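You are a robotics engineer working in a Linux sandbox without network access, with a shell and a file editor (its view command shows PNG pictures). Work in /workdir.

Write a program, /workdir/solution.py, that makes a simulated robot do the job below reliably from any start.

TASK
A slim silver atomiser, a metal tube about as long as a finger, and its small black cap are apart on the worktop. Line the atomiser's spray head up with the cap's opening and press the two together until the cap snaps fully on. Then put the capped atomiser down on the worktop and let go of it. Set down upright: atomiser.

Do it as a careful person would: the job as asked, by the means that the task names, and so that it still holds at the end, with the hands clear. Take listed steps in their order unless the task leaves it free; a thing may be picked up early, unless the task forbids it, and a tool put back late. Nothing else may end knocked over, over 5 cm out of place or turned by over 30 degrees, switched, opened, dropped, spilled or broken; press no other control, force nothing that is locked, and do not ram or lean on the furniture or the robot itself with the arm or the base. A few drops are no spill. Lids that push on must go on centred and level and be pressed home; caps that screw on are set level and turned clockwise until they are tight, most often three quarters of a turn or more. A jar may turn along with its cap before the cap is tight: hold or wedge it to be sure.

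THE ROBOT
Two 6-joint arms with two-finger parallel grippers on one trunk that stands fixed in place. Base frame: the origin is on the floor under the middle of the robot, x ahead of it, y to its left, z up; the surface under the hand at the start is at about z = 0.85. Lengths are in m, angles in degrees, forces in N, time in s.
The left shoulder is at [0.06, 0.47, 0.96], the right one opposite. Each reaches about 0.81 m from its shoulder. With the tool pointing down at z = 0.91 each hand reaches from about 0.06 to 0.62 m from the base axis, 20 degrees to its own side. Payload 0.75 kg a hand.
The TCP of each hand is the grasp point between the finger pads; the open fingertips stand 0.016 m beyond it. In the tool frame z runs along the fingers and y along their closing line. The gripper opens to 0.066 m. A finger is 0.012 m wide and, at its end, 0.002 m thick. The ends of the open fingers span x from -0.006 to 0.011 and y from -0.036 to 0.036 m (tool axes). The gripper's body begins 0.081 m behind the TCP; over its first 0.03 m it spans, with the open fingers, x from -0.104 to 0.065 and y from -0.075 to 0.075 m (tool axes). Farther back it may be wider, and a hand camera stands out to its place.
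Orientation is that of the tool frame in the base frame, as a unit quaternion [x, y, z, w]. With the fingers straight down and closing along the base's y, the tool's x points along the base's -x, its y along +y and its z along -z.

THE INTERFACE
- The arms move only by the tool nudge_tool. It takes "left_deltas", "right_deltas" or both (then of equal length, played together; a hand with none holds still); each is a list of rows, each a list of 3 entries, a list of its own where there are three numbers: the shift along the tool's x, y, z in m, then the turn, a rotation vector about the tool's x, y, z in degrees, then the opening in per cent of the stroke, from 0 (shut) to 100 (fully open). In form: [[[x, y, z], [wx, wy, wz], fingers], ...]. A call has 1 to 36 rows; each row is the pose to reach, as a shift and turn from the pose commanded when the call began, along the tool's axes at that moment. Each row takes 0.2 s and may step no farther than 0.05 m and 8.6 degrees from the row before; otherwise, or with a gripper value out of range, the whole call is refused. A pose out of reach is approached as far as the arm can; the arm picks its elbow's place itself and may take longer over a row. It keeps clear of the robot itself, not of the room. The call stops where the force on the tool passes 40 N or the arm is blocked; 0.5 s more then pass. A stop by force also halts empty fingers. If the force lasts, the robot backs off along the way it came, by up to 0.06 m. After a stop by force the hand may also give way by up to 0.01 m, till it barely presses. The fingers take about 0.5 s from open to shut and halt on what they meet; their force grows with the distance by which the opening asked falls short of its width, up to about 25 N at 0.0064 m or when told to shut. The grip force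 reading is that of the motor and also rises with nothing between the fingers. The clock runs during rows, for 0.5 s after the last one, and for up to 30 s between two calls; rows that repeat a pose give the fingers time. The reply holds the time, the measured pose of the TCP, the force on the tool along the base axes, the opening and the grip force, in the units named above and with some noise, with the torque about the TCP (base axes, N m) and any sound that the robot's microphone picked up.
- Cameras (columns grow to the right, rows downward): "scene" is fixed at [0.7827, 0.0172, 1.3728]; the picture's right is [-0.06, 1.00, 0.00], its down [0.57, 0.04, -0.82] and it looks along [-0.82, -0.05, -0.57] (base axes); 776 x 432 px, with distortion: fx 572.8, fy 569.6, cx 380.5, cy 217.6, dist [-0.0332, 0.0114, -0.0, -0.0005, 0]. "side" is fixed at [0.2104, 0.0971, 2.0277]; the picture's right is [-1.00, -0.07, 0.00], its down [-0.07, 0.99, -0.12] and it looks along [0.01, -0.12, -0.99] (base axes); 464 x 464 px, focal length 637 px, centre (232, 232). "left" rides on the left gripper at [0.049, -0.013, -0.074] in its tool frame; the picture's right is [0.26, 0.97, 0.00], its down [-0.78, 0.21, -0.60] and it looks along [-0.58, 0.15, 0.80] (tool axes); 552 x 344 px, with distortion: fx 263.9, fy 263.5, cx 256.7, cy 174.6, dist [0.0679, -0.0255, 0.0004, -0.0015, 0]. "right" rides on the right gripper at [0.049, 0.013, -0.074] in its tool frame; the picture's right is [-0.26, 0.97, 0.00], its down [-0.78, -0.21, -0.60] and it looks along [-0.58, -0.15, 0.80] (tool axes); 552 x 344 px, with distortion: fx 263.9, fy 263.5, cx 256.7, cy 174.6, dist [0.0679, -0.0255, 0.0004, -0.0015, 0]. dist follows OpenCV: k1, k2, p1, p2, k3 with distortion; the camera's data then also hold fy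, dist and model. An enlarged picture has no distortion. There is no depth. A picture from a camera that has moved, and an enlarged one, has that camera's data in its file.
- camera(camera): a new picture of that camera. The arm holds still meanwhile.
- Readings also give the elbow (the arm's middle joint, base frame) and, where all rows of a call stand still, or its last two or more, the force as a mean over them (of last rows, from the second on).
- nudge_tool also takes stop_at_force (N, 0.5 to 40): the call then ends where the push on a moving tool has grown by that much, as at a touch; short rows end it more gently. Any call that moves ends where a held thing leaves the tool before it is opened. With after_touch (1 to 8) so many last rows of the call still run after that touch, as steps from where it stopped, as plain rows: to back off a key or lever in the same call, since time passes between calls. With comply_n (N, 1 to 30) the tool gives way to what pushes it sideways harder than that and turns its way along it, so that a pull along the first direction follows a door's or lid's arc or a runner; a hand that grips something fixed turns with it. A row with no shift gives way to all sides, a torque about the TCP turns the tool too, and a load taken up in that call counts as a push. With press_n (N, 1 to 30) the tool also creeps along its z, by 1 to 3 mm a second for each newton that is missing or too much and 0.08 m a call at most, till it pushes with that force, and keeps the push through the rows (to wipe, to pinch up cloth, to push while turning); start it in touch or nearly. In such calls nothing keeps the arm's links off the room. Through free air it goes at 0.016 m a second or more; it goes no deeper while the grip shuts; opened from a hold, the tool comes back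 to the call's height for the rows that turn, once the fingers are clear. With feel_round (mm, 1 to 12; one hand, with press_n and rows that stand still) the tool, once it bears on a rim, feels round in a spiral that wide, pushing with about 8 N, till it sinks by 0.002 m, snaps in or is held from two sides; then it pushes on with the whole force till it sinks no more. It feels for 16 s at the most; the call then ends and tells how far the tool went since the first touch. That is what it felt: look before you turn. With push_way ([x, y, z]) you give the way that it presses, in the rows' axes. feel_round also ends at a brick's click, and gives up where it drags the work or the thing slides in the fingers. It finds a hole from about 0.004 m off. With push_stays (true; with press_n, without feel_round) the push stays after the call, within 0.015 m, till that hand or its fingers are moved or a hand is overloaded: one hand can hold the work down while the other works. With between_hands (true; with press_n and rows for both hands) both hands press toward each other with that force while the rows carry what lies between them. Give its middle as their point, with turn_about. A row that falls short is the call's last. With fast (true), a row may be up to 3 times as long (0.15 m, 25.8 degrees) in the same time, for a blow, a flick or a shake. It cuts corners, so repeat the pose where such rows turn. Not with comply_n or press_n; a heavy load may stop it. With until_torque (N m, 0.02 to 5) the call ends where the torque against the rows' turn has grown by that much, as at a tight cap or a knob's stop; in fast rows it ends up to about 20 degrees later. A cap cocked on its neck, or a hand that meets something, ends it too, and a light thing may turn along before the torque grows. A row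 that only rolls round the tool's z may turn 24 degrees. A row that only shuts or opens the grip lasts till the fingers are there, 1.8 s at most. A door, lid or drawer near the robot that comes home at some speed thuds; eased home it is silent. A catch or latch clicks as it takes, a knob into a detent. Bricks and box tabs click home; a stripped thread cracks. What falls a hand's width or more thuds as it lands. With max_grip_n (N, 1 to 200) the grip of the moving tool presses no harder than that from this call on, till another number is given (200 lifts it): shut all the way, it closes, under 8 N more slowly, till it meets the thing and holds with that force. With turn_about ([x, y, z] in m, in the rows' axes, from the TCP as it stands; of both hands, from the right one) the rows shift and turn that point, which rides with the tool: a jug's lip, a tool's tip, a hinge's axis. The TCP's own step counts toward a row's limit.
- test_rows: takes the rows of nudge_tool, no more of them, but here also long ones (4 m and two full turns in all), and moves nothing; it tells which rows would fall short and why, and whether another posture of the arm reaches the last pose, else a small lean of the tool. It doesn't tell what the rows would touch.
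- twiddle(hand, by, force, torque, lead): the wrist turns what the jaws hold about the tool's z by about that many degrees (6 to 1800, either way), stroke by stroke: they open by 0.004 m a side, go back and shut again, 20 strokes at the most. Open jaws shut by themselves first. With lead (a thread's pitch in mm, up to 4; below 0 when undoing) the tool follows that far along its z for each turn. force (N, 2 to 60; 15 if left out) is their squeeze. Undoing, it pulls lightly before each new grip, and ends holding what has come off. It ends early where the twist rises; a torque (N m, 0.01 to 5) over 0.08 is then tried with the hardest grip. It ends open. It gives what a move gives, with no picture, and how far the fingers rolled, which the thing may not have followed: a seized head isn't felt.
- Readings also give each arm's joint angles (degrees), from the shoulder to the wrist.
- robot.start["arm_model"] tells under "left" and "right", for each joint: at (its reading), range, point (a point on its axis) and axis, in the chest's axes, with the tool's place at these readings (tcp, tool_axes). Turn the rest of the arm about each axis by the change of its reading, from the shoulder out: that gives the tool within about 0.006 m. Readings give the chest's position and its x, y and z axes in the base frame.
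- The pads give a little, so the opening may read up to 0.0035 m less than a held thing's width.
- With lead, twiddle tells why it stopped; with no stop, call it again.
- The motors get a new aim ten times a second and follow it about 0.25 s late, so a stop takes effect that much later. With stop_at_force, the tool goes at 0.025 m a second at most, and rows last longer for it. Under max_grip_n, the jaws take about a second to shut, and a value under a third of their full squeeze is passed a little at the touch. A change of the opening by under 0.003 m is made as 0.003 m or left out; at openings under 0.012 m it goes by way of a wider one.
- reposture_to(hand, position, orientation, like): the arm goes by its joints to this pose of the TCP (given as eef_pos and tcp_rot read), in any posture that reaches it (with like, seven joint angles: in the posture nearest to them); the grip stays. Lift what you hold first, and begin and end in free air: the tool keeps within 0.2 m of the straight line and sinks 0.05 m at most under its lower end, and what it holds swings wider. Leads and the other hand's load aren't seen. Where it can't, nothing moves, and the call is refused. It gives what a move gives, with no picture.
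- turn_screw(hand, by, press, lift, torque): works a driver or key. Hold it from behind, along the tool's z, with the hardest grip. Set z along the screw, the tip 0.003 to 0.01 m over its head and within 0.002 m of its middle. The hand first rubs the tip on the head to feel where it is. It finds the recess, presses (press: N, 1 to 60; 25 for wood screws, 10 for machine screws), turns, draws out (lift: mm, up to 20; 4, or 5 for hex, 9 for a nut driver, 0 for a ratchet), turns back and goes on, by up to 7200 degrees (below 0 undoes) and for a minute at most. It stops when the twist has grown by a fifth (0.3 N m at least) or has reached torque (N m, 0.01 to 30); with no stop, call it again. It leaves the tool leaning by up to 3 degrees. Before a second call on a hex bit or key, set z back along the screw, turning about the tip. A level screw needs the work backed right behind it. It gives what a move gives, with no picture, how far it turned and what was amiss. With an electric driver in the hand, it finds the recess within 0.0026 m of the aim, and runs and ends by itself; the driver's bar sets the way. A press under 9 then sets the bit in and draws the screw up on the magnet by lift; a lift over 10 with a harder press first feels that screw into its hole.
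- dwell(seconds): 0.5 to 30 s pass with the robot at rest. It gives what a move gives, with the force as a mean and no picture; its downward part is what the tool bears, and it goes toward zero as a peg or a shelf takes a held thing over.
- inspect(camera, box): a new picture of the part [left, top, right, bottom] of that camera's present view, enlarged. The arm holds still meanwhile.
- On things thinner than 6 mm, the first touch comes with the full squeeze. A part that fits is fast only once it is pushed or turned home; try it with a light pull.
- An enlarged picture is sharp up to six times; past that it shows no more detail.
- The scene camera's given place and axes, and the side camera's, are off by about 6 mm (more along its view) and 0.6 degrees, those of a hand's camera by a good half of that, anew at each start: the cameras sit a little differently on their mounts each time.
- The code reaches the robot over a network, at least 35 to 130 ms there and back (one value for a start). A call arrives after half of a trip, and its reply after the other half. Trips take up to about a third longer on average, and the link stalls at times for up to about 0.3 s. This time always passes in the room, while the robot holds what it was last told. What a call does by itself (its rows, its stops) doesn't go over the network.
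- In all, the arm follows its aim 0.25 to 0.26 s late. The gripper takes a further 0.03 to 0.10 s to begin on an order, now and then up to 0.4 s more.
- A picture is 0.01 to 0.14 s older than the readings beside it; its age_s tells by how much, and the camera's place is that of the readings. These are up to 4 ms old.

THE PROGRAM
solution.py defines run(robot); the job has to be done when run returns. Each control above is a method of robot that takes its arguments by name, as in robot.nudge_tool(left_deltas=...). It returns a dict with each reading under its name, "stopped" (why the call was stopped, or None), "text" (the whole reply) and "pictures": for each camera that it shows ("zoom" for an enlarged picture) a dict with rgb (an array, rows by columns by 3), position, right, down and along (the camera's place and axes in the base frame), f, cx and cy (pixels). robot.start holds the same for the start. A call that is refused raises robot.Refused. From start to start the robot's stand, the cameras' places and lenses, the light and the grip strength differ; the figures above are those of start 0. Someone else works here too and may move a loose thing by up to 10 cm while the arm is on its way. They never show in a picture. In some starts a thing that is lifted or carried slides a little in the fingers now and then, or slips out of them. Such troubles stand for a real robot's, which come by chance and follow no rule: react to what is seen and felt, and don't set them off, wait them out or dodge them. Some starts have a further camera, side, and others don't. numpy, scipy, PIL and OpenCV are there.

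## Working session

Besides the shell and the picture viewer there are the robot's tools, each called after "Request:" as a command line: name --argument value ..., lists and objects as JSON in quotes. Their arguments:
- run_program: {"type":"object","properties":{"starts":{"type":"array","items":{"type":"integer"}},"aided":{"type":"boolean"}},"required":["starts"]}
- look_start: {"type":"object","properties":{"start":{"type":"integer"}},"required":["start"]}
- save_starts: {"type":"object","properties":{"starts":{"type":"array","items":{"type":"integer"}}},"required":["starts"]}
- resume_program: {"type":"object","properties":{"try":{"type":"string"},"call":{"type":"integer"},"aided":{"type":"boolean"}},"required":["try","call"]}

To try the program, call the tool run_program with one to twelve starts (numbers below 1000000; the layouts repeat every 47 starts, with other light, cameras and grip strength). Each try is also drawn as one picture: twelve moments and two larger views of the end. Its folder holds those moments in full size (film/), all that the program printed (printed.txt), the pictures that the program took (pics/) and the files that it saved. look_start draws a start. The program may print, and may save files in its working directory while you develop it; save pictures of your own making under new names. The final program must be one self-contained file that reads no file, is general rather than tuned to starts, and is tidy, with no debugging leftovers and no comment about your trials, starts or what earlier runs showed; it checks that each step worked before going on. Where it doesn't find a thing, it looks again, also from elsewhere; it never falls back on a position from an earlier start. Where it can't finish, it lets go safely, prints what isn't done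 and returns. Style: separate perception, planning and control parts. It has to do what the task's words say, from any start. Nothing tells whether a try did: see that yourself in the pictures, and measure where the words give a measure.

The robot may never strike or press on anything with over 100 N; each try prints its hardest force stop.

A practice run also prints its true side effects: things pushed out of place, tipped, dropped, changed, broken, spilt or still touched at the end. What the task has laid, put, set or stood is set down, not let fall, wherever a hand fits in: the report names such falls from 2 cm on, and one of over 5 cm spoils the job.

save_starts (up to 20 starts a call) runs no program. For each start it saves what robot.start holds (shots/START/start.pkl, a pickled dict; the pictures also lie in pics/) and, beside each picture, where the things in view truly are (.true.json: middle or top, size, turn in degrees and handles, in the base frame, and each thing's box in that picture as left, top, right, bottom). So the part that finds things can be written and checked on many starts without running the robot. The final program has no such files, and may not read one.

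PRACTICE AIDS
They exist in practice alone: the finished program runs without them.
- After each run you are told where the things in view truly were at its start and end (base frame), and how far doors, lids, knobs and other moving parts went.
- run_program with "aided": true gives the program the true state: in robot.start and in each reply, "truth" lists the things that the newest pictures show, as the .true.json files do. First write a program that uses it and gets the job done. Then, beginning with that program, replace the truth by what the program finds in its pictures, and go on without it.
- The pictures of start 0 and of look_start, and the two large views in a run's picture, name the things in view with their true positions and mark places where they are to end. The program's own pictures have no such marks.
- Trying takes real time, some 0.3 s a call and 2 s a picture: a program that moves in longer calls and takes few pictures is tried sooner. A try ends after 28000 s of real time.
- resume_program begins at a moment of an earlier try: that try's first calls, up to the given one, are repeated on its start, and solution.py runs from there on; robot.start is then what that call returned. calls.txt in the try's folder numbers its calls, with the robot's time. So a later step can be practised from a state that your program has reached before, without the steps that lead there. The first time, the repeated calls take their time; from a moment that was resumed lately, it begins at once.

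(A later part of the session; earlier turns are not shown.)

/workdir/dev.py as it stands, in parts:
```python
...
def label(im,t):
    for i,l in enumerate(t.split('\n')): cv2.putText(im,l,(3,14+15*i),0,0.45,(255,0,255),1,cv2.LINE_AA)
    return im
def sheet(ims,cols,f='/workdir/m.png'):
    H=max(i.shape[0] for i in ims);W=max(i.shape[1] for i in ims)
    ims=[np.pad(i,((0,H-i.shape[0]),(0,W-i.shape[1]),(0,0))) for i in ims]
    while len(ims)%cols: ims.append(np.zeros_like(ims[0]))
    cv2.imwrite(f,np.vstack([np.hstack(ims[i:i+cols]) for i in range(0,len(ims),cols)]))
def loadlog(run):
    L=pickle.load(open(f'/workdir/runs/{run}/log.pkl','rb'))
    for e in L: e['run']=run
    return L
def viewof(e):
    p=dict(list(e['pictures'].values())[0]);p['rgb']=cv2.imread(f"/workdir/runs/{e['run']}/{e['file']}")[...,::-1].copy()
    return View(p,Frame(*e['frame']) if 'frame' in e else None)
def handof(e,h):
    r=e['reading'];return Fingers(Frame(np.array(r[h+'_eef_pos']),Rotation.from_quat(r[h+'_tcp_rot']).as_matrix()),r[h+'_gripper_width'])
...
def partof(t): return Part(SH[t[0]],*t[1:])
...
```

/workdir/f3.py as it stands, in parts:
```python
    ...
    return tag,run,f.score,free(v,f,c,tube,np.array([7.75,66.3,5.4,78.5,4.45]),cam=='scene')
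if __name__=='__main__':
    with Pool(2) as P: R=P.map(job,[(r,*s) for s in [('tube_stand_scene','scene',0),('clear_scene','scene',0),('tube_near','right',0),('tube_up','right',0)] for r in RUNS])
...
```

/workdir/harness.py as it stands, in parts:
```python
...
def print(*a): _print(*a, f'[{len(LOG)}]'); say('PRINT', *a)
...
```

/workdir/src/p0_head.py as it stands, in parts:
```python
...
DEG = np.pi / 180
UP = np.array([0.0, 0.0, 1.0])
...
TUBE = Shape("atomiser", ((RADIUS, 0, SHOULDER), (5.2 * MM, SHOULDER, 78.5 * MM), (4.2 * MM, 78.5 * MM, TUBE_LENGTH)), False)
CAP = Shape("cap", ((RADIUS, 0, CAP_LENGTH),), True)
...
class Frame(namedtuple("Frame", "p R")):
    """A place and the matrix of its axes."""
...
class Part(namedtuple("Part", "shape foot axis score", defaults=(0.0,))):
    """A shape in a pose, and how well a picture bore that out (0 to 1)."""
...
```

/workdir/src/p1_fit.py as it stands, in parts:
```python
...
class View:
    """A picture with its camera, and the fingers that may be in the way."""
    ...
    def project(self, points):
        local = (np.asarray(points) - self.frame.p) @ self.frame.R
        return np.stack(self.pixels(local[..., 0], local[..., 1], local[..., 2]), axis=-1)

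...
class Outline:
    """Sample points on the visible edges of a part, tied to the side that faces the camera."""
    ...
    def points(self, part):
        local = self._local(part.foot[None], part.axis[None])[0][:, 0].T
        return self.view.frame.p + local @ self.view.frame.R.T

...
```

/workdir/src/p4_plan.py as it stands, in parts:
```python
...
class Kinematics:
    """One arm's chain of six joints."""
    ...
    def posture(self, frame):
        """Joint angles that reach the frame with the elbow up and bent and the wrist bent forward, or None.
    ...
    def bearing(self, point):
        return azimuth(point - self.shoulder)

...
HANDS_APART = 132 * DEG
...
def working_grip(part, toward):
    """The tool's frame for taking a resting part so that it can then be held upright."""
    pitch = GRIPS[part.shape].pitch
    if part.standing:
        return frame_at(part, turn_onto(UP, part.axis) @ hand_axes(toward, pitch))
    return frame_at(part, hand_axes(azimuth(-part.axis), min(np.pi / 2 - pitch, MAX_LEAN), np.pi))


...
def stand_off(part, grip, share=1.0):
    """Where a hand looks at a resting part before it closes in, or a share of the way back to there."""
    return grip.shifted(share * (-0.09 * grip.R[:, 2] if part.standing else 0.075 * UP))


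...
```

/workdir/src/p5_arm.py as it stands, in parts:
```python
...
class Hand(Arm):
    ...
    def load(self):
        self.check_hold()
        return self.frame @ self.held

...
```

Request:
run_program --starts '[3,5]' --aided true

```text
start 3: the program ran to its end; ended at 469 s after 311 calls; force stops 0; side effects: none; picture: runs/018_start3/film.png
truly, at the start (base frame, m): atomiser middle [0.367, -0.05, 0.858], turned -90.0 degrees; worktop top [0.63, -0.17, 0.85], turned -90.0 degrees; atomiser cap middle [0.4, 0.08, 0.862], turned -90.0 degrees; cereal bowl middle [0.61, 0.22, 0.884], turned -90.0 degrees; sponge middle [0.58, 0.38, 0.866]; slice of bread middle [0.629, 0.019, 0.863]; side plate middle [0.63, 0.02, 0.86], turned -90.0 degrees; kitchen scale tare button middle [0.554, -0.255, 0.869], slid to -0.0 (shut 0.0, open 0.002); top left drawer middle [0.492, 0.278, 0.689], slid to 0.0 (shut 0.0, open 0.4); dish brush middle [0.735, 0.24, 0.87], turned -87.0 degrees; kitchen scale middle [0.64, -0.2, 0.859], turned -90.0 degrees
truly, at the end (base frame, m): atomiser middle [0.337, -0.086, 0.858], turned -158.0 degrees; worktop top [0.63, -0.17, 0.85], turned -90.0 degrees; atomiser cap middle [0.4, 0.08, 0.862], turned -90.0 degrees; kitchen scale tare button middle [0.554, -0.255, 0.869], slid to -0.0 (shut 0.0, open 0.002); tumbler middle [0.565, -0.39, 0.896], turned -90.0 degrees; cereal bowl middle [0.61, 0.22, 0.884], turned -90.0 degrees; top left drawer middle [0.492, 0.278, 0.689], slid to 0.0 (shut 0.0, open 0.4); kitchen scale middle [0.64, -0.2, 0.859], turned -90.0 degrees; top right drawer middle [0.492, -0.168, 0.689], slid to 0.0 (shut 0.0, open 0.4); mug middle [0.575, -0.56, 0.897], turned -110.0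 degrees; toaster cancel button middle [0.675, -0.39, 0.888], slid to -0.0 (shut 0.0, open 0.002)
truly, parts that move: kitchen scale tare button slides from 0 (shut) to 2 (open) mm: -0 at the start, -0 to -0 on the way, -0 at the end; top left drawer slides from 0 (shut) to 400 (open) mm: 0 at the start, 0 to 0 on the way, 0 at the end; top right drawer slides from 0 (shut) to 400 (open) mm: 0 at the start, 0 to 0 on the way, 0 at the end; toaster cancel button slides from 0 (shut) to 2 (open) mm: -0 at the start, -0 to -0 on the way, -0 at the end
Starting over: the atomiser is no longer in front of the right hand. [11]
Starting over: the atomiser is not where it was. [22]
Starting over: the right hand does not settle round the atomiser. [62]
Starting over: the atomiser is not where it was. [68]
Starting over: the right hand does not settle round the atomiser. [109]
Starting over: the atomiser is not where it was. [116]
Starting over: the right hand does not settle round the atomiser. [158]
Starting over: the atomiser is not where it was. [165]
Starting over: the right hand does not settle round the atomiser. [206]
Starting over: the atomiser is not where it was. [214]
Starting over: the right hand does not settle round the atomiser. [255]
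Starting over: the atomiser is not where it was. [262]
Starting over: the right hand does not settle round the atomiser. [303]
Starting over: the atomiser is not where it was. [310]
Not done: the cap is not snapped onto the atomiser. [311]
calls 311 pics 94 cpu 46 t 468.8

start 5: the program ran to its end; ended at 376 s after 302 calls; force stops 0; side effects: atomiser/cap tipped; picture: runs/018_start5/film.png
truly, at the start (base frame, m): atomiser middle [0.317, -0.1, 0.858], turned -90.0 degrees; worktop top [0.58, -0.22, 0.85], turned -90.0 degrees; atomiser cap middle [0.35, 0.03, 0.862], turned -90.0 degrees; kitchen scale tare button middle [0.504, -0.305, 0.869], slid to -0.0 (shut 0.0, open 0.002); cereal bowl middle [0.56, 0.17, 0.884], turned -90.0 degrees; kitchen scale middle [0.59, -0.25, 0.859], turned -90.0 degrees; slice of bread middle [0.579, -0.03, 0.863]; side plate middle [0.58, -0.03, 0.86], turned -90.0 degrees; tumbler middle [0.515, -0.44, 0.896], turned -90.0 degrees; sponge middle [0.53, 0.33, 0.866]; top right drawer middle [0.442, -0.218, 0.689], slid to 0.0 (shut 0.0, open 0.4); top left drawer middle [0.442, 0.228, 0.689], slid to 0.0 (shut 0.0, open 0.4); dish brush middle [0.685, 0.19, 0.87], turned -87.0 degrees; toaster cancel button middle [0.625, -0.44, 0.888], slid to -0.0 (shut 0.0, open 0.002); toaster browning dial middle [0.622, -0.5, 0.888], turned to 100.0 degrees (shut 0.0, open 250.0); tea bag middle [0.722, -0.05, 0.854], turned -84.0 degrees
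truly, at the end (base frame, m): atomiser middle [0.314, -0.082, 0.858], turned -61.0 degrees; worktop top [0.58, -0.22, 0.85], turned -90.0 degrees; kitchen scale tare button middle [0.504, -0.305, 0.869], slid to -0.0 (shut 0.0, open 0.002); sponge middle [0.53, 0.33, 0.866]; atomiser cap middle [0.324, -0.01, 0.858], turned 62.0 degrees; tumbler middle [0.515, -0.44, 0.896], turned -90.0 degrees; cereal bowl middle [0.56, 0.17, 0.884], turned -90.0 degrees; kitchen scale middle [0.59, -0.25, 0.859], turned -90.0 degrees; top left drawer middle [0.442, 0.228, 0.689], slid to 0.0 (shut 0.0, open 0.4); top right drawer middle [0.442, -0.218, 0.689], slid to 0.0 (shut 0.0, open 0.4); toaster cancel button middle [0.625, -0.44, 0.888], slid to -0.0 (shut 0.0, open 0.002); slice of bread middle [0.579, -0.03, 0.863]; side plate middle [0.58, -0.03, 0.86], turned -90.0 degrees; sink plug middle [0.66, 0.38, 0.863], turned -90.0 degrees; toaster browning dial middle [0.622, -0.5, 0.888], turned to 100.0 degrees (shut 0.0, open 250.0); mug middle [0.525, -0.61, 0.897], turned -110.0 degrees
truly, parts that move: kitchen scale tare button slides from 0 (shut) to 2 (open) mm: -0 at the start, -0 to -0 on the way, -0 at the end; top right drawer slides from 0 (shut) to 400 (open) mm: 0 at the start, 0 to 0 on the way, 0 at the end; top left drawer slides from 0 (shut) to 400 (open) mm: 0 at the start, 0 to 0 on the way, 0 at the end; toaster cancel button slides from 0 (shut) to 2 (open) mm: -0 at the start, -0 to -0 on the way, -0 at the end; toaster browning dial turns from 0 (shut) to 250 (open) degrees: 100 at the start, 100 to 100 on the way, 100 at the end
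Starting over: the cap is out of reach. [36]
Starting over: the spray head is not in the capper's view. [54]
Starting over: the spray head is not in the capper's view. [74]
Starting over: the spray head is not in the capper's view. [94]
Starting over: the spray head is not in the capper's view. [114]
Starting over: the spray head is not in the capper's view. [134]
Starting over: the spray head is not in the capper's view. [154]
Starting over: cap and spray head are not both in view. [176]
Starting over: the spray head is not in the capper's view. [181]
Starting over: the spray head is not in the capper's view. [200]
Starting over: the spray head is not in the capper's view. [220]
Starting over: the spray head is not in the capper's view. [240]
Starting over: cap and spray head are not both in view. [262]
Starting over: the spray head is not in the capper's view. [267]
Not done: the cap is not snapped onto the atomiser. [302]
calls 302 pics 85 cpu 33 t 376.4
```

```bash
cd /workdir; wc -l src/*.py; sed -n 1,110p runs/018_start3/trace.txt | cut -c1-170
cat > vw.py <<'E'
# vw.py run first last [size] : sheet of the pictures with their fits
from dev import *
def vview(e):
    p=dict(list(e['pictures'].values())[0]);p['rgb']=cv2.imread(f"/workdir/runs/{e['run']}/{e['file']}")[...,::-1].copy()
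    return View(p,Frame(*e['frame']) if 'frame' in e else None,handof(e,e['cam']) if e['cam'] in ('left','right') else None)
def overlay(e,i,W):
    v=vview(e);s=W/v.size[0];im=cv2.resize(v.rgb[...,::-1],None,fx=s,fy=s,interpolation=cv2.INTER_AREA if s<1 else cv2.INTER_CUBIC);t=f"{e['run'][4:].replace('start','')}:{i} {e['tag'].split('/')[-1]} {e['cam']}"
    for k,f in enumerate(e['fits']):
        p=partof(f['fit']);o=Outline(v,p,f['behind'] and partof(f['behind']),f['opening']);t+=f"\n{p.shape.name[:4]} {p.score:.2f}"
        if len(o.rows):
            for u in v.project(o.points(p)): cv2.circle(im,tuple(np.round(((u+.5)*s-.5)*16).astype(int).tolist()),14,[(0,0,255),(0,255,0),(255,0,0),(0,255,255)][k%4],-1,cv2.LINE_AA,4)
    return label(im,t)[:int(W*0.63)]
if __name__=='__main__':
    ims=[];W=390
    for a in sys.argv[1:]:
        if a.startswith('W'): W=int(a[1:]);continue
        run,sel=a.split(':');L=loadlog(run if '_' in run else sorted(glob.glob(f'/workdir/runs/*_start{run}'))[-1].split('/')[-1])
        if sel[0].isdigit(): I=[i for r in sel.split(',') for i in range(int(r.split('-')[0]),int(r.split('-')[-1])+1) if i<len(L)]
        else: I=[i for i,e in enumerate(L) if e['tag'].split('/')[-1] in sel.split(',')]
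        ims+=[overlay(L[i],i,W) for i in I if L[i].get('file')]
    sheet(ims[:28],1560//W)
E
python vw.py 3:0-45 5:20-54
```

```text
  123 src/p0_head.py
  276 src/p1_fit.py
   81 src/p2_map.py
  119 src/p3_cam.py
  218 src/p4_plan.py
  245 src/p5_arm.py
  352 src/p6_job.py
 1414 total
0 choose_hands/locate/find scene camera [('atomiser', [0.367, -0.05, 0.858], -90.0, 90), ('atomiser cap', [0.4, 0.08, 0.862], -90.0, 0)]
1 choose_hands/locate/find scene inspect [('atomiser', [0.367, -0.05, 0.858], -90.0, 90), ('atomiser cap', [0.4, 0.08, 0.862], -90.0, 0)]
    fit atomis 0.59 [363.8 -53.6 855. ] [-1.   -0.    0.01] moved [-5.1 -4.7 -2.7] 2.3
    fit atomis 0.3 [365.3 -48.5 855.5] [1.   0.01 0.02] moved [-3.5  0.4 -2.3] 1.9
2 choose_hands/locate/find scene camera [('atomiser', [0.367, -0.05, 0.858], -90.0, 90), ('atomiser cap', [0.4, 0.08, 0.862], -90.0, 0)]
3 choose_hands/locate/find scene inspect [('atomiser', [0.367, -0.05, 0.858], -90.0, 90), ('atomiser cap', [0.4, 0.08, 0.862], -90.0, 0)]
    fit cap 0.39 [398.5  80.8 861. ] [0.64 0.77 0.04] moved [1.5 2.2 3.3] 3.4
    fit cap 0.77 [396.8  78.7 859.4] [0.01 0.01 1.  ] moved [-2.3 -2.4 -3.1] 1.1
    fit cap 0.4 [396.9  78.6 857. ] [-0.67 -0.74 -0.04] moved [-0.2 -0.  -0.8] 45.1
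    fit cap 0.39 [395.4  77.1 853.9] [0.62 0.79 0.05] moved [-1.6 -1.5 -3.8] 41.0
4 t7 pick_up/park/swing_to l 12 [ 280.1  271.4 1051.7] w 0.0661 Fz 7.4 
5 t15 fetch/pick_up/swing_to r 36 [352.4 -57.  956.3] w 0.0661 Fz 5.3 
6 t17 fetch/pick_up/swing_to r 8 [359.1 -53.7 934.7] w 0.0661 Fz 4.2 
7 fetch/pick_up/find right camera [('atomiser', [0.367, -0.05, 0.858], -90.0, 90), ('atomiser cap', [0.4, 0.08, 0.862], -90.0, 0)]
8 fetch/pick_up/find right inspect [('atomiser', [0.367, -0.05, 0.858], -90.0, 90), ('atomiser cap', [0.4, 0.08, 0.862], -90.0, 0)]
    fit atomis 0.49 [363.4 -57.7 852.3] [-1.    0.08  0.04] moved [ 0.4  0.6 -5.5] 2.3
    fit atomis 0.35 [363.3 -57.9 854.3] [ 0.99 -0.08  0.08] moved [ 0.3  0.4 -3.5] 5.0
9 t20 pick_up/close_in/move r 5 [359.2 -57.  883.9] w 0.05 Fz 5.2 
10 close_in/look/check right inspect [('atomiser', [0.337, -0.086, 0.858], -158.0, 90), ('atomiser cap', [0.4, 0.08, 0.862], -90.0, 0)]
    fit atomis 0.13 [362.9 -56.7 852.6] [-1.    0.05  0.03] moved [-0.5  1.   0.3] 2.1
PRINT Starting over: the atomiser is no longer in front of the right hand.
11 t22 back_off/shift/move r 5 [358.6 -57.7 927.3] w 0.05 Fz -9.3 
12 hold_upright/locate/find scene camera [('atomiser', [0.337, -0.086, 0.858], -158.0, 90), ('atomiser cap', [0.4, 0.08, 0.862], -90.0, 0)]
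13 hold_upright/locate/find scene inspect [('atomiser', [0.337, -0.086, 0.858], -158.0, 90), ('atomiser cap', [0.4, 0.08, 0.862], -90.0, 0)]
    fit atomis 0.21 [140.5 390.  856.9] [ 0.72  0.7  -0.01] moved [ 1.6 -3.1 -0.9] 5.6
    fit atomis 0.26 [135.8 404.  858.9] [-0.71 -0.71  0.  ] moved [-3.1 10.9  1.1] 4.6
14 hold_upright/locate/find scene inspect [('atomiser', [0.337, -0.086, 0.858], -158.0, 90), ('atomiser cap', [0.4, 0.08, 0.862], -90.0, 0)]
    fit atomis 0.11 [582.7 -29.5 858.6] [-0.59  0.8   0.05] moved [-4.4 -8.4  0.9] 2.7
    fit atomis 0.12 [579.  -23.8 859.6] [ 0.59 -0.81 -0.02] moved [-8.1 -2.7  1.9] 1.1
15 hold_upright/locate/find side camera [('atomiser', [0.337, -0.086, 0.858], -158.0, 90), ('atomiser cap', [0.4, 0.08, 0.862], -90.0, 0)]
16 hold_upright/locate/find side inspect [('atomiser', [0.337, -0.086, 0.858], -158.0, 90), ('atomiser cap', [0.4, 0.08, 0.862], -90.0, 0)]
    fit atomis 0.31 [396.6  75.3 881. ] [-0.06 -0.12  0.99] moved [  1.5   7.1 -12. ] 7.8
17 hold_upright/locate/find side inspect [('atomiser', [0.337, -0.086, 0.858], -158.0, 90), ('atomiser cap', [0.4, 0.08, 0.862], -90.0, 0)]
    fit atomis 0.17 [ 131.4 -169.9  895. ] [0.05 0.09 1.  ] moved [-8.6 -1.4  2. ] 5.7
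18 hold_upright/locate/find side inspect [('atomiser', [0.337, -0.086, 0.858], -158.0, 90), ('atomiser cap', [0.4, 0.08, 0.862], -90.0, 0)]
    fit atomis 0.2 [ 155.4 -104.3  861.1] [-0.95  0.31  0.  ] moved [ 4.4 10.   3.4] 5.9
    fit atomis 0.17 [ 153.6 -112.6  860.2] [ 0.9  -0.44 -0.01] moved [2.5 1.8 2.5] 2.2
19 hold_upright/locate/find side inspect [('atomiser', [0.337, -0.086, 0.858], -158.0, 90), ('atomiser cap', [0.4, 0.08, 0.862], -90.0, 0)]
    fit atomis 0.43 [339.7 -83.6 889.8] [-0.04 -0.08  1.  ] moved [-13.7  -2.9  -3.2] 5.0
20 t34 fetch/pick_up/swing_to r 35 [ 332.  -170.1  937.6] w 0.0661 Fz -5.9 
21 fetch/pick_up/find right camera [('atomiser', [0.337, -0.086, 0.858], -158.0, 90), ('atomiser cap', [0.4, 0.08, 0.862], -90.0, 0)]
PRINT Starting over: the atomiser is not where it was.
22 hold_upright/locate/find scene camera [('atomiser', [0.337, -0.086, 0.858], -158.0, 90), ('atomiser cap', [0.4, 0.08, 0.862], -90.0, 0)]
23 hold_upright/locate/find scene inspect [('atomiser', [0.337, -0.086, 0.858], -158.0, 90), ('atomiser cap', [0.4, 0.08, 0.862], -90.0, 0)]
    fit atomis 0.63 [330.9 -94.  851.1] [-0.39  0.92 -0.01] moved [-8.1 -5.2 -6.7] 3.8
    fit atomis 0.37 [334.3 -93.3 855.4] [ 0.34 -0.94 -0.06] moved [-4.7 -4.6 -2.3] 3.4
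24 t42 fetch/pick_up/swing_to r 27 [331.2 -94.4 932.3] w 0.0661 Fz -3.2 
25 fetch/pick_up/find right camera [('atomiser', [0.337, -0.086, 0.858], -158.0, 90), ('atomiser cap', [0.4, 0.08, 0.862], -90.0, 0)]
26 fetch/pick_up/find right inspect [('atomiser', [0.337, -0.086, 0.858], -158.0, 90), ('atomiser cap', [0.4, 0.08, 0.862], -90.0, 0)]
    fit atomis 0.56 [331.9 -87.4 841.7] [-0.3   0.95 -0.07] moved [  0.8   1.4 -16.1] 4.4
    fit atomis 0.47 [331.2 -86.2 843.1] [ 0.29 -0.96 -0.  ] moved [  0.1   2.6 -14.7] 3.0
27 t44 pick_up/close_in/move r 5 [331.8 -86.3 877.2] w 0.05 Fz 5.9 
28 close_in/look/check right inspect [('atomiser', [0.337, -0.086, 0.858], -158.0, 90), ('atomiser cap', [0.4, 0.08, 0.862], -90.0, 0)]
    fit atomis 0.45 [333.6 -82.  850.4] [-0.28  0.96 -0.06] moved [1.7 5.4 8.7] 1.1
29 t46 pick_up/close_in/move r 2 [333.1 -81.1 877.5] w 0.05 Fz -1.1 
30 t47 pick_up/close_in/lower_to_touch r 4 [333.1 -81.2 873.5] w 0.05 Fz 6.2 
31 t48 pick_up/close_in/lower_to_touch r 4 [333.6 -80.6 870.1] w 0.0502 Fz 13.5 
32 t50 pick_up/close_in/lower_to_touch r 5 [333.8 -80.4 870.1] w 0.0506 Fz 19.3 
33 t52 pick_up/close_in/lower_to_touch r 7 [333.9 -80.4 870.2] w 0.0508 Fz 24.3 
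34 t53 close_in/lower_to_touch/press r 2 [333.7 -80.6 870.4] w 0.0506 Fz 1.8 
35 close_in/look/check right inspect [('atomiser', [0.337, -0.086, 0.858], -158.0, 90), ('atomiser cap', [0.4, 0.08, 0.862], -90.0, 0)]
    fit atomis 0.46 [333.9 -82.9 850.9] [-0.28  0.96 -0.07] moved [ 0.3 -0.9  0.6] 0.4
36 t55 close_in/shift/move r 4 [333.1 -82.4 893.3] w 0.05 Fz -8.4 
37 t56 pick_up/close_in/move r 2 [334.  -81.6 894.4] w 0.05 Fz -1.4 
38 t57 pick_up/close_in/lower_to_touch r 4 [334.3 -80.9 894.2] w 0.05 Fz 4.8 
39 t59 pick_up/close_in/lower_to_touch r 5 [334.8 -80.3 890.3] w 0.05 Fz 5.5 
40 t61 pick_up/close_in/lower_to_touch r 6 [335.  -80.3 885.8] w 0.05 Fz 5.9 
41 t62 pick_up/close_in/lower_to_touch r 6 [334.6 -80.6 880.6] w 0.05 Fz 6.5 
42 t64 pick_up/close_in/lower_to_touch r 6 [335.  -79.9 876.8] w 0.05 Fz 5.7 
43 t66 pick_up/close_in/lower_to_touch r 7 [334.8 -80.3 870.8] w 0.05 Fz 6.6 
44 t68 pick_up/close_in/lower_to_touch r 6 [335.1 -80.2 870.5] w 0.0506 Fz 17.8 
45 t70 pick_up/close_in/lower_to_touch r 8 [335.3 -80.  870.5] w 0.0509 Fz 21.8 
46 t71 close_in/lower_to_touch/press r 2 [334.9 -80.3 870.8] w 0.05 Fz -6.0 
47 close_in/look/check right inspect [('atomiser', [0.337, -0.086, 0.858], -158.0, 90), ('atomiser cap', [0.4, 0.08, 0.862], -90.0, 0)]
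    fit atomis 0.45 [333.8 -82.3 851.2] [-0.28  0.96 -0.08] moved [-0.1  0.6  0.3] 0.7
48 t73 close_in/shift/move r 4 [335.4 -79.8 900.2] w 0.05 Fz -9.4 
49 t74 pick_up/close_in/move r 2 [333.9 -80.8 904.8] w 0.05 Fz -1.8 
50 t75 pick_up/close_in/lower_to_touch r 4 [333.9 -80.9 901.4] w 0.05 Fz 4.3 
51 t77 pick_up/close_in/lower_to_touch r 4 [334.  -80.5 897.7] w 0.05 Fz 4.8 
52 t78 pick_up/close_in/lower_to_touch r 5 [333.8 -80.8 892.6] w 0.05 Fz 6.5 
53 t80 pick_up/close_in/lower_to_touch r 5 [333.4 -80.9 887.5] w 0.05 Fz 6.5 
54 t82 pick_up/close_in/lower_to_touch r 5 [334.  -80.3 882.8] w 0.05 Fz 5.4 
55 t83 pick_up/close_in/lower_to_touch r 5 [333.6 -80.6 877.8] w 0.05 Fz 5.2 
56 t85 pick_up/close_in/lower_to_touch r 5 [334.1 -80.1 872.6] w 0.05 Fz 6.0 
57 t86 pick_up/close_in/lower_to_touch r 5 [334.2 -80.2 870.5] w 0.0502 Fz 13.9 
58 t88 pick_up/close_in/lower_to_touch r 6 [334.4 -80.  870.5] w 0.0508 Fz 20.0 
59 t89 close_in/lower_to_touch/press r 2 [334.1 -80.2 870.7] w 0.0502 Fz -0.9 
60 close_in/look/check right inspect [('atomiser', [0.337, -0.086, 0.858], -158.0, 90), ('atomiser cap', [0.4, 0.08, 0.862], -90.0, 0)]
    fit atomis 0.45 [334.  -82.5 851.2] [-0.28  0.96 -0.09] moved [ 0.2 -0.1 -0. ] 0.2
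61 t91 close_in/shift/move r 4 [333.7 -81.6 895.9] w 0.05 Fz -8.4 
PRINT Starting over: the right hand does not settle round the atomiser.
62 hold_upright/locate/find scene camera [('atomiser', [0.337, -0.086, 0.858], -158.0, 90), ('atomiser cap', [0.4, 0.08, 0.862], -90.0, 0)]
63 hold_upright/locate/find scene inspect [('atomiser', [0.337, -0.086, 0.858], -158.0, 90), ('atomiser cap', [0.4, 0.08, 0.862], -90.0, 0)]
    fit atomis 0.35 [143.8 396.7 853.5] [0.72 0.7  0.03] moved [ 4.8  2.6 -4.3] 4.8
    fit atomis 0.27 [133.8 403.  857.7] [-0.73 -0.68 -0.05] moved [-5.1  8.9 -0.1] 6.1
64 hold_upright/locate/find scene inspect [('atomiser', [0.337, -0.086, 0.858], -158.0, 90), ('atomiser cap', [0.4, 0.08, 0.862], -90.0, 0)]
    fit atomis 0.09 [583.  -26.8 862.6] [-0.58  0.82 -0.  ] moved [-3.9 -5.9  4.9] 0.7
    fit atomis 0.12 [579.2 -22.9 861. ] [ 0.59 -0.81 -0.  ] moved [-7.6 -2.   3.2] 0.4
65 t97 pick_up/park/swing_to r 16 [ 279.3 -270.7 1056. ] w 0.05 Fz 3.4 
66 t102 fetch/pick_up/swing_to l 23 [145.9 395.4 938.3] w 0.0661 Fz 3.7 
67 fetch/pick_up/find left camera [('atomiser', [0.337, -0.086, 0.858], -158.0, 90), ('atomiser cap', [0.4, 0.08, 0.862], -90.0, 0)]
PRINT Starting over: the atomiser is not where it was.
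68 hold_upright/locate/find scene camera [('atomiser', [0.337, -0.086, 0.858], -158.0, 90), ('atomiser cap', [0.4, 0.08, 0.862], -90.0, 0)]
69 hold_upright/locate/find scene inspect [('atomiser', [0.337, -0.086, 0.858], -158.0, 90), ('atomiser cap', [0.4, 0.08, 0.862], -90.0, 0)]
    fit atomis 0.65 [330.1 -95.  849.7] [-0.4   0.92 -0.03] moved [-8.8 -6.2 -8.1] 4.8
    fit atomis 0.27 [338.5 -86.4 858.1] [ 0.37 -0.93 -0.  ] moved [-0.4  2.4  0.3] 2.6
70 t109 pick_up/park/swing_to l 23 [ 279.9  270.6 1038.9] w 0.0661 Fz -7.2 
71 t113 fetch/pick_up/swing_to r 18 [329.4 -96.4 928. ] w 0.0661 Fz -0.6 
72 fetch/pick_up/find right camera [('atomiser', [0.337, -0.086, 0.858], -158.0, 90), ('atomiser cap', [0.4, 0.08, 0.862], -90.0, 0)]
73 fetch/pick_up/find right inspect [('atomiser', [0.337, -0.086, 0.858], -158.0, 90), ('atomiser cap', [0.4, 0.08, 0.862], -90.0, 0)]
```

View /workdir/m.png

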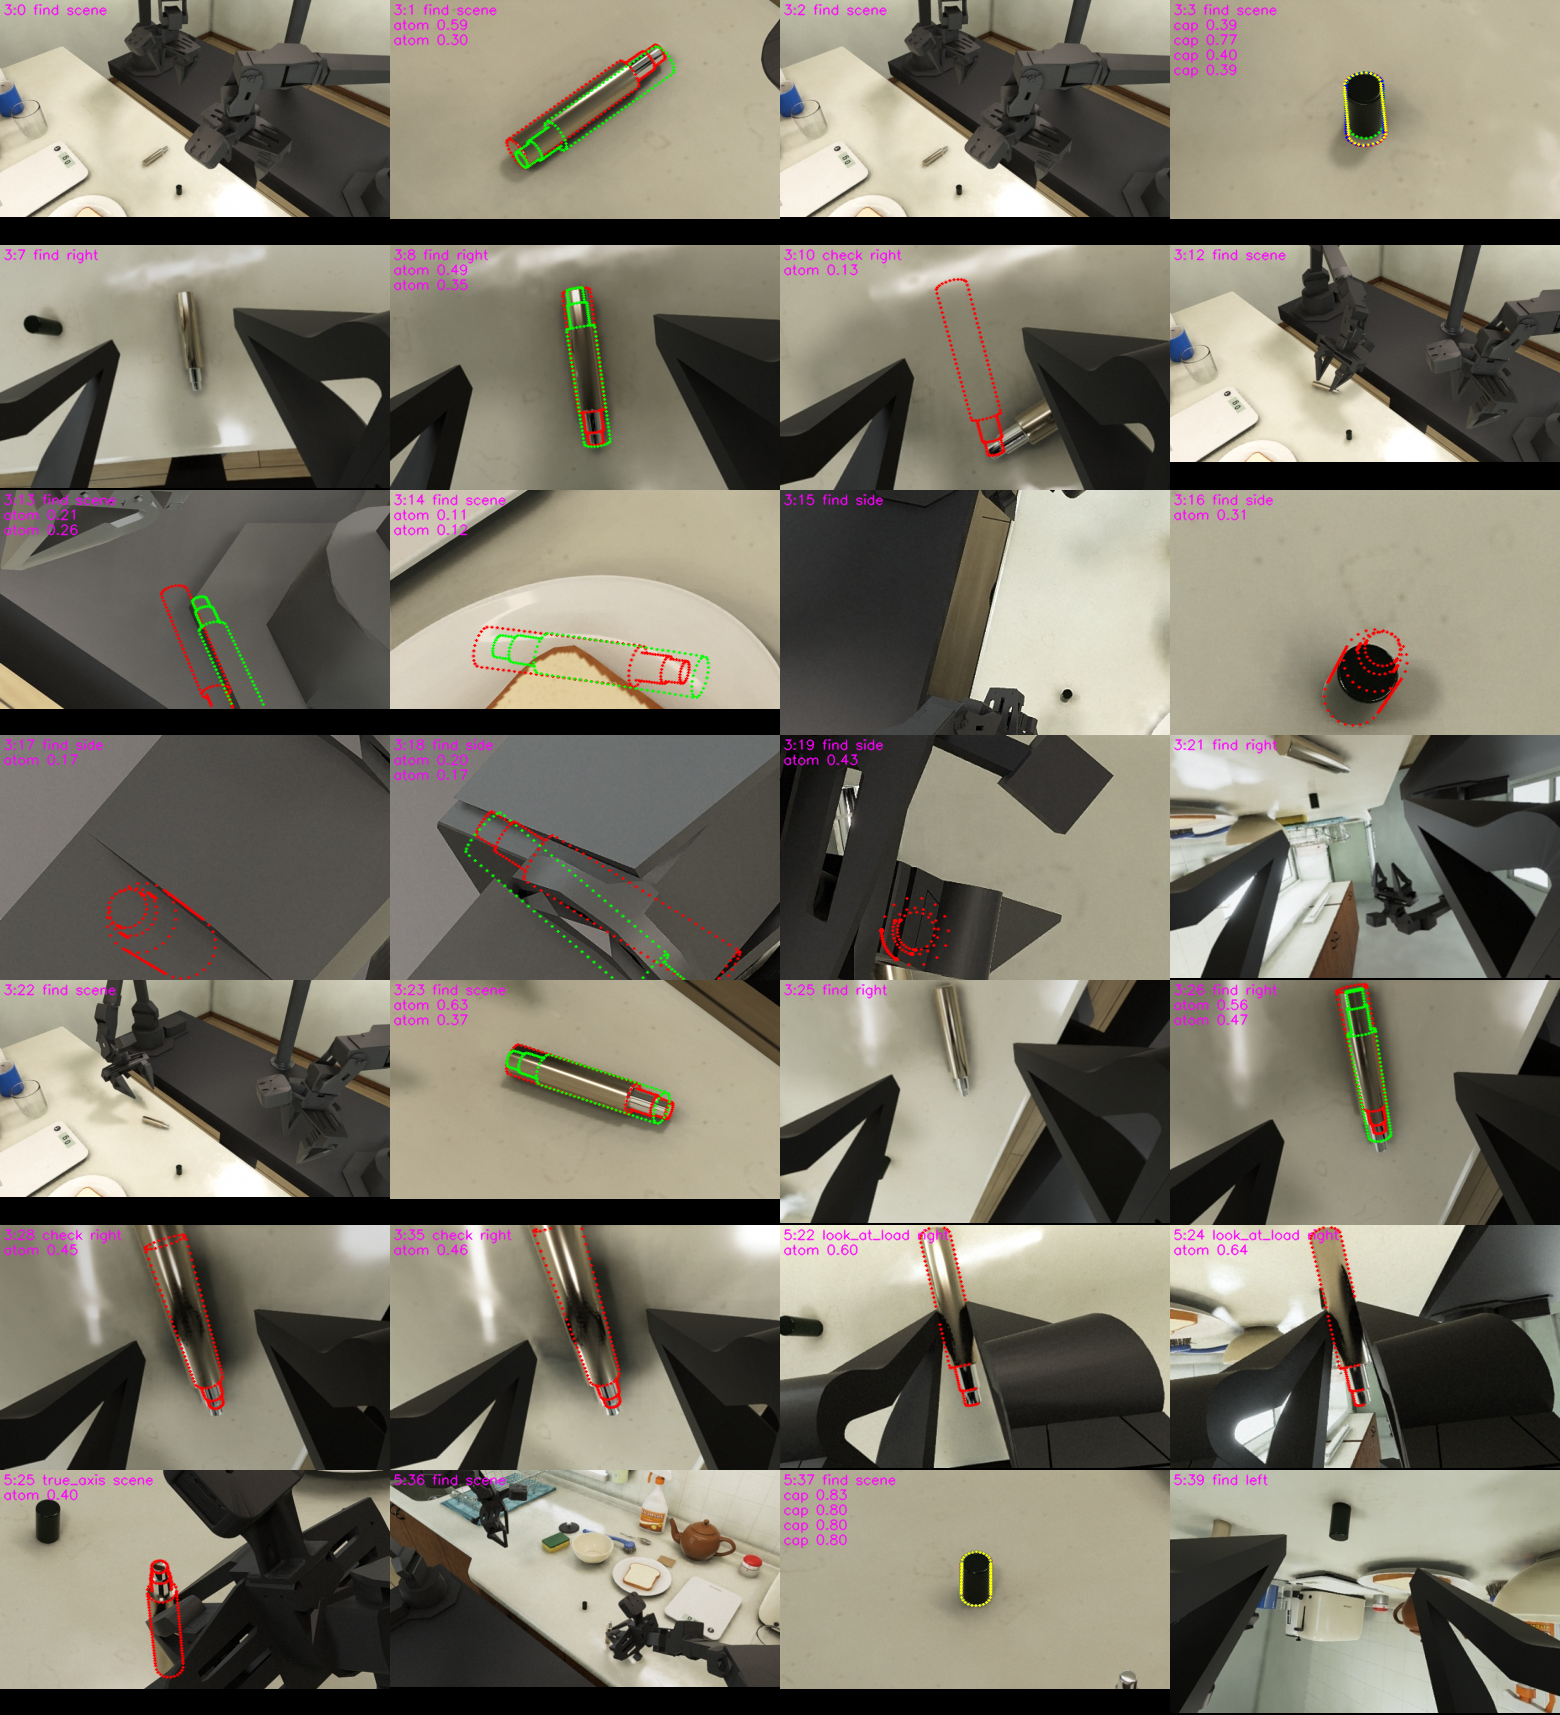

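```bash
cd /workdir; cat > tr.sh <<'E'
#!/bin/bash
# tr.sh start from to : compact trace
d=$(ls -d /workdir/runs/*_start$1 | tail -1); [[ $1 == *_* ]] && d=/workdir/runs/$1
awk -v a=$2 -v b=$3 '/^[0-9]/{n=$1} n>=a && n<=b' $d/trace.txt | sed -E "s#^([0-9]+ (t[0-9]+ )?)[a-z_]+/([a-z_]+/[a-z_]+)#\1\3#; s/'atomiser cap', /C/; s/'atomiser', /A/; s/array//g; s/  +/ /g; s/ inspect//; s/\.0,/,/g" | grep -v "${4:-^zzz}" | cut -c1-150
E
chmod +x tr.sh; ./tr.sh 5 2 54 lower_to_touch; python vw.py 5:39-54,170-176
```

```text
2 locate/find scene camera [(A[0.317, -0.1, 0.858], -90, 90), (C[0.35, 0.03, 0.862], -90, 0)]
3 locate/find scene [(A[0.317, -0.1, 0.858], -90, 90), (C[0.35, 0.03, 0.862], -90, 0)]
 fit cap 0.83 [354.9 28.4 852.9] [-0.03 -0.02 1. ] moved [ 6.9 5.1 -9.6] 1.8
 fit cap 0.8 [359.7 32.3 846.3] [-0.77 -0.63 0.09] moved [ 8.4 6.3 -11.5] 5.0
 fit cap 0.8 [360.6 33. 845.1] [-0.77 -0.63 0.08] moved [ 9.2 6.9 -12.6] 45.2
 fit cap 0.8 [360.8 33.2 844.8] [ 0.77 0.63 -0.08] moved [ 9.4 7.1 -13. ] 45.1
4 t7 park/swing_to l 16 [ 277.3 269. 1051.2] w 0.066 Fz 7.9 
5 t15 pick_up/swing_to r 36 [ 313.4 -105.2 932.7] w 0.066 Fz 6.5 
6 t16 pick_up/swing_to r 1 [ 313.1 -105.1 932.3] w 0.066 Fz 6.5 
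7 pick_up/find right camera [(A[0.317, -0.1, 0.858], -90, 90), (C[0.35, 0.03, 0.862], -90, 0)]
8 pick_up/find right [(A[0.317, -0.1, 0.858], -90, 90), (C[0.35, 0.03, 0.862], -90, 0)]
 fit atomis 0.46 [ 308.4 -114. 847.7] [-0.99 0.11 0.04] moved [ 0.2 0.4 -10.1] 2.7
 fit atomis 0.34 [ 308.1 -112.7 852.5] [ 0.99 -0.16 -0. ] moved [-0.1 1.6 -5.2] 2.5
9 t18 close_in/move r 5 [ 305.4 -113. 879.1] w 0.0499 Fz 5.9 
10 look/check right [(A[0.317, -0.1, 0.858], -90, 90), (C[0.35, 0.03, 0.862], -90, 0)]
 fit atomis 0.55 [ 315.5 -119.7 849.8] [-0.99 0.13 0.1 ] moved [ 7.2 -5.8 2.2] 3.2
11 t19 close_in/move r 2 [ 310.2 -119.1 876.7] w 0.0499 Fz -3.3 
19 look/check right camera [(A[0.317, -0.1, 0.858], -90, 90), (C[0.35, 0.03, 0.862], -90, 0)]
 fit atomis 0.58 [ 319. -121.4 851.7] [-0.98 0.13 0.13] moved [ 3.5 -1.6 1.8] 1.8
20 t32 grasp/set_opening r 3 [ 312.3 -117.8 859.7] w 0.0143 Fz -0.2 
 >> grasp ('right', ([43.8, 52.8]), ([1.8, 0. , 9.5]))
21 t33 shift/move r 5 [ 311.4 -120.2 908.2] w 0.0143 Fz -9.3 
22 check_grip/look_at_load right camera [(A[0.318, -0.101, 0.908], -90, 91), (C[0.35, 0.03, 0.862], -90, 0)]
 fit atomis 0.6 [ 319.3 -120.9 900.3] [-0.99 0.11 0.13] moved [ 0.7 0.1 -0.4] 1.3
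 >> look_at_load (True, 'right', ([44.6, 52.6]), ([ 1.6, -0.2, 9.8]))
23 t41 hold_upright/swing_to r 33 [ 312.7 -114. 942.3] w 0.0143 Fz 5.3 
24 check_grip/look_at_load right camera [(A[0.295, -0.098, 0.923], 170, 7), (C[0.35, 0.03, 0.862], -90, 0)]
 fit atomis 0.64 [ 314.1 -106.3 933.9] [0.01 0. 1. ] moved [0. 1. 0.4] 0.9
 >> look_at_load (True, 'right', ([44.2, 53.5]), ([ 1.1, 0. , 10.6]))
25 stand/true_axis scene [(A[0.295, -0.098, 0.923], 170, 7), (C[0.35, 0.03, 0.862], -90, 0)]
 fit atomis 0.4 [300.7 -98.2 910.2] [-0.08 0.1 0.99] moved [-13.4 8.1 -23.8] 7.4
 >> true_axis [-4.3 5.5]
26 t43 stand/move r 3 [ 317.7 -119.5 940. ] w 0.0143 Fz 6.1 
35 t54 hold_upright/press r 2 [ 320.3 -118.1 913.7] w 0.0143 Fz 2.1 
PRINT Starting over: the cap is out of reach.
36 locate/find scene camera [(A[0.296, -0.1, 0.893], 170, 2), (C[0.35, 0.03, 0.862], -90, 0)]
37 locate/find scene [(A[0.296, -0.1, 0.893], 170, 2), (C[0.35, 0.03, 0.862], -90, 0)]
 fit cap 0.83 [354.3 27.9 853.7] [-0.03 -0.02 1. ] moved [ 6.3 4.6 -8.8] 2.1
 fit cap 0.8 [359.5 32.2 846.6] [-0.77 -0.63 0.09] moved [ 8.1 6.1 -11.1] 5.2
 fit cap 0.8 [360.8 33.1 844.9] [-0.77 -0.63 0.08] moved [ 9.4 7.1 -12.9] 45.3
 fit cap 0.8 [360. 32.6 845.9] [ 0.77 0.63 -0.08] moved [ 8.7 6.5 -11.9] 45.0
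38 t61 pick_up/swing_to l 20 [312.7 83.6 924.7] w 0.066 Fz 1.0 
39 pick_up/find left camera [(A[0.296, -0.1, 0.893], 170, 2), (C[0.35, 0.03, 0.862], -90, 0)]
40 pick_up/find left [(A[0.296, -0.1, 0.893], 170, 2), (C[0.35, 0.03, 0.862], -90, 0)]
 fit cap 0.82 [344.5 26.5 866.2] [0.01 0.07 1. ] moved [-7.5 9.6 3.7] 4.0
 fit cap 0.42 [349.6 20.5 859.5] [-0.67 0.74 0.01] moved [-9.1 12.3 1.7] 3.7
41 t63 close_in/move l 5 [316.8 73.5 913. ] w 0.0499 Fz 3.5 
42 look/check left [(A[0.296, -0.1, 0.893], 170, 2), (C[0.35, 0.03, 0.862], -90, 0)]
 fit cap 0.79 [343.6 28. 864.8] [0. 0.06 1. ] moved [-0.9 1.5 -1.4] 0.3
43 t66 close_in/move l 12 [338.3 32. 872.6] w 0.0499 Fz 4.6 
44 look/check left [(A[0.296, -0.1, 0.893], 170, 2), (C[0.35, 0.03, 0.862], -90, 0)]
 fit cap 0.72 [345.8 34.6 862.4] [-0. 0.05 1. ] moved [ 2.2 6.6 -2.4] 1.1
45 t69 close_in/move l 9 [343.3 37. 874.3] w 0.0499 Fz 2.6 
46 look/check left [(A[0.297, -0.1, 0.893], 170, 2), (C[0.35, 0.03, 0.862], -90, 0)]
 fit cap 0.67 [345.6 34.3 862.6] [0.01 0.03 1. ] moved [-0.3 -0.3 0.3] 1.0
47 t71 grasp/set_opening l 3 [344.4 36. 874.9] w 0.0143 Fz 2.5 
 >> grasp ('left', ([16.7, 49.2]), ([3.6, 0. , 7.4]))
48 t73 shift/move l 5 [344. 37.7 920.9] w 0.0143 Fz -9.2 
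49 t74 shift/move l 8 [344.2 37.5 921.4] w 0.0143 Fz -8.0 
50 t82 find_head/swing_to l 36 [ 312.9 -59.2 1021.4] w 0.0143 Fz -5.0 
51 t83 find_head/swing_to l 3 [ 292.6 -67.3 1021.4] w 0.0143 Fz -5.3 
52 check_grip/look_at_load left [(A[0.297, -0.101, 0.893], 170, 2), (C[0.296, -0.067, 1.003], -87, 12)]
 fit cap 0.61 [ 293.5 -68.2 1008.5] [ 0.11 -0.15 0.98] moved [-0.1 0.4 -0.8] 2.5
 >> look_at_load (True, 'left', ([17.7, 51.7]), ([3.5, 0.1, 7.3]))
53 line_up/find_head left [(A[0.297, -0.101, 0.893], 170, 2), (C[0.296, -0.067, 1.003], -87, 12)]
 fit atomis 0.21 [ 321.7 -125.5 929.6] [ 0.16 -0.1 0.98] moved [ 0.1 -15.8 23.3] 4.9
PRINT Starting over: the spray head is not in the capper's view.
54 t85 shift/move r 5 [ 318.9 -119.2 962.7] w 0.0143 Fz -9.7 
```

View /workdir/m.png

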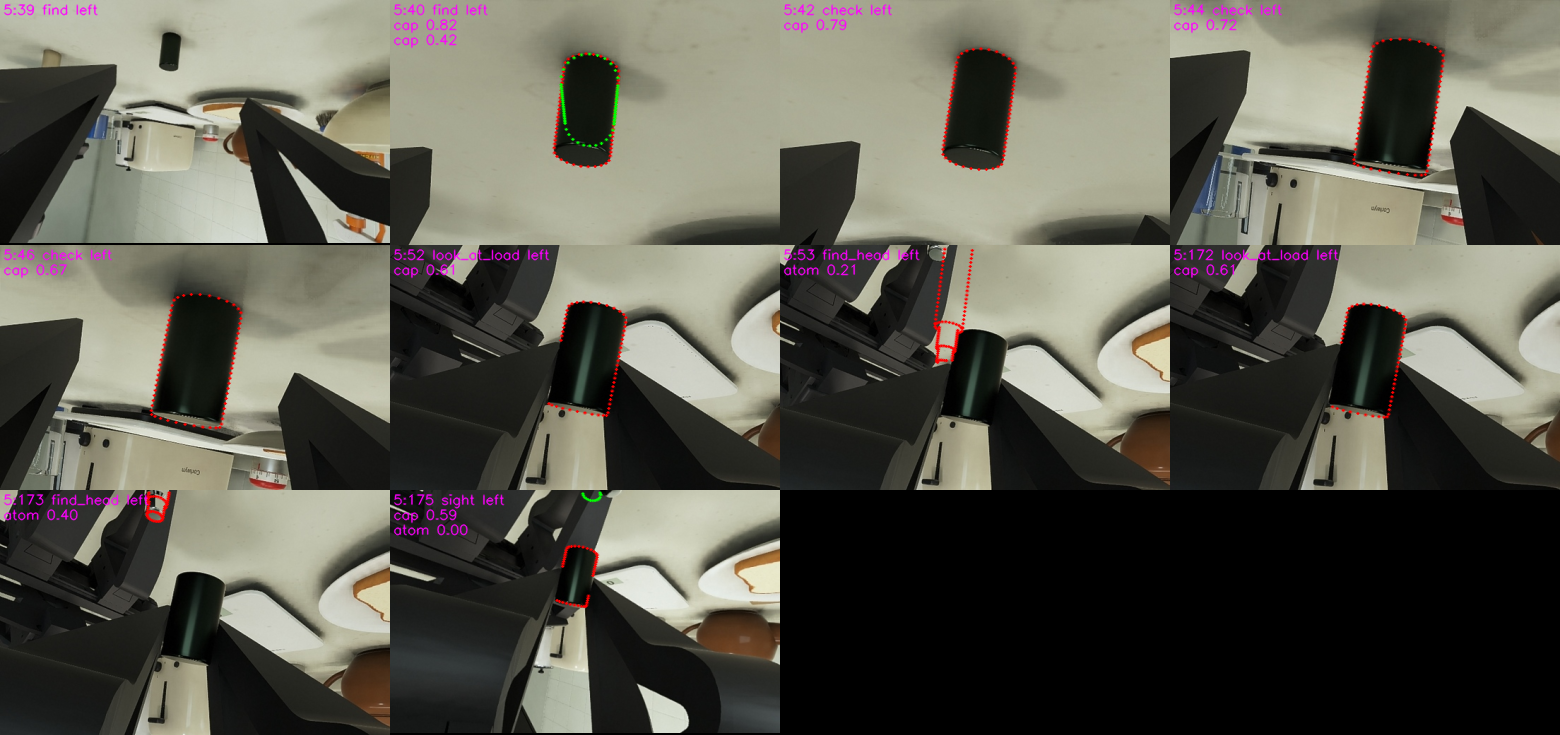

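```bash
cd /workdir; cat > f5.py <<'E'
from dev import *
L=loadlog('018_start5')
for i in (38,41,43,45,48,49,50,51): print(i,L[i]['reading']['left_joint angles'],L[i]['reading']['t'])
st=pickle.load(open('shots/0/start.pkl','rb'));K={s:Kinematics(st,s) for s in ('left','right')}
def q(k,F):
    r=k.posture(F);return None if r is None else np.round(np.degrees(r[3:])).astype(int).tolist()
for off in (12,22,30):
  print('off',off)
  for xy in ((0.35,0.03),(0.4,0.08),(0.45,0.13),(0.35,0.13),(0.28,0.1),(0.28,0.2),(0.5,0.0)):
    c=Part(CAP,np.r_[xy,0.85],UP);g=working_grip(c,K['left'].bearing(c.foot)+off*DEG);print(' cap',xy,q(K['left'],g),q(K['left'],stand_off(c,g)))
  for xy in ((0.317,-0.1),(0.417,0),(0.317,0)):
    t=Part(TUBE,np.r_[xy,0.85],UP);a=K['left'].bearing(t.foot)+off*DEG;print(' spot',xy,q(K['left'],working_grip(Part(CAP,t.top,UP),a)),q(K['right'],working_grip(t,a+HANDS_APART)),round((a+HANDS_APART)/DEG))
E
python f5.py; grep -n -i -A3 "^ *49\b" runs/018_start5/calls.txt | cut -c1-300 | head -12
```

```text
38 [59.0, 5.1, 0.0, 125.3, -67.0, 5.4, 68.3] 60.7
41 [58.6, 8.3, 0.0, 123.9, -92.5, 3.7, 95.3] 62.8
43 [57.9, 20.5, 0.0, 116.7, -174.6, 7.8, 174.7] 66.2
45 [57.2, 20.1, 0.0, 117.0, -172.9, 7.7, 175.3] 69.0
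48 [56.8, 14.0, 0.0, 115.5, -162.6, 0.6, 166.9] 72.8
49 [56.7, 13.9, 0.0, 115.5, -162.4, 0.6, 166.9] 73.7
50 [69.6, 20.3, 0.0, 80.6, -24.6, 39.5, 32.5] 81.5
51 [70.3, 20.7, 0.0, 78.6, -16.7, 41.8, 24.9] 82.6
off 12
 cap (0.35, 0.03) [-96, 12, 107] [-71, 16, 85]
 cap (0.4, 0.08) [-100, 13, 112] [-73, 16, 87]
 cap (0.45, 0.13) [-100, 13, 112] [-73, 16, 87]
 cap (0.35, 0.13) [-122, 16, 136] [-80, 17, 96]
 cap (0.28, 0.1) [-125, 17, 139] [-80, 18, 96]
 cap (0.28, 0.2) [-132, 21, 149] [-70, 24, 90]
 cap (0.5, 0.0) [-41, 18, 51] [-44, 19, 55]
 spot (0.317, -0.1) [-28, 26, 36] [119, 37, -145] 78
 spot (0.417, 0) [-33, 22, 42] [84, 44, -114] 91
 spot (0.317, 0) [-42, 19, 52] [115, 30, -135] 83
off 22
 cap (0.35, 0.03) [-83, 22, 104] [-70, 28, 93]
 cap (0.4, 0.08) [-85, 22, 107] [-70, 28, 95]
 cap (0.45, 0.13) [-85, 22, 107] [-70, 28, 95]
 cap (0.35, 0.13) [-99, 24, 123] [-75, 30, 102]
 cap (0.28, 0.1) [-102, 25, 127] [-75, 31, 103]
 cap (0.28, 0.2) [-108, 28, 137] [-70, 38, 105]
 cap (0.5, 0.0) [-51, 27, 68] [-53, 30, 72]
 spot (0.317, -0.1) [-40, 34, 55] [102, 44, -138] 88
 spot (0.417, 0) [-45, 31, 61] [75, 55, -111] 101
 spot (0.317, 0) [-53, 28, 70] [99, 39, -127] 93
off 30
 cap (0.35, 0.03) [-76, 30, 104] [-66, 37, 97]
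 cap (0.4, 0.08) [-78, 30, 106] [-67, 37, 99]
 cap (0.45, 0.13) [-78, 30, 106] [-67, 37, 99]
 cap (0.35, 0.13) [-88, 31, 120] [-70, 39, 106]
 cap (0.28, 0.1) [-90, 31, 123] [-70, 40, 107]
 cap (0.28, 0.2) [-94, 34, 133] [-66, 47, 112]
 cap (0.5, 0.0) [-53, 35, 75] [-54, 39, 79]
 spot (0.317, -0.1) [-45, 41, 65] [91, 50, -134] 96
 spot (0.417, 0) [-49, 39, 71] [70, 63, -109] 109
 spot (0.317, 0) [-55, 36, 79] [88, 46, -123] 101
49:49 72.8 s nudge_tool
50-50 73.7 s nudge_tool
51-51 81.5 s nudge_tool
52-52 82.6 s nudge_tool
```

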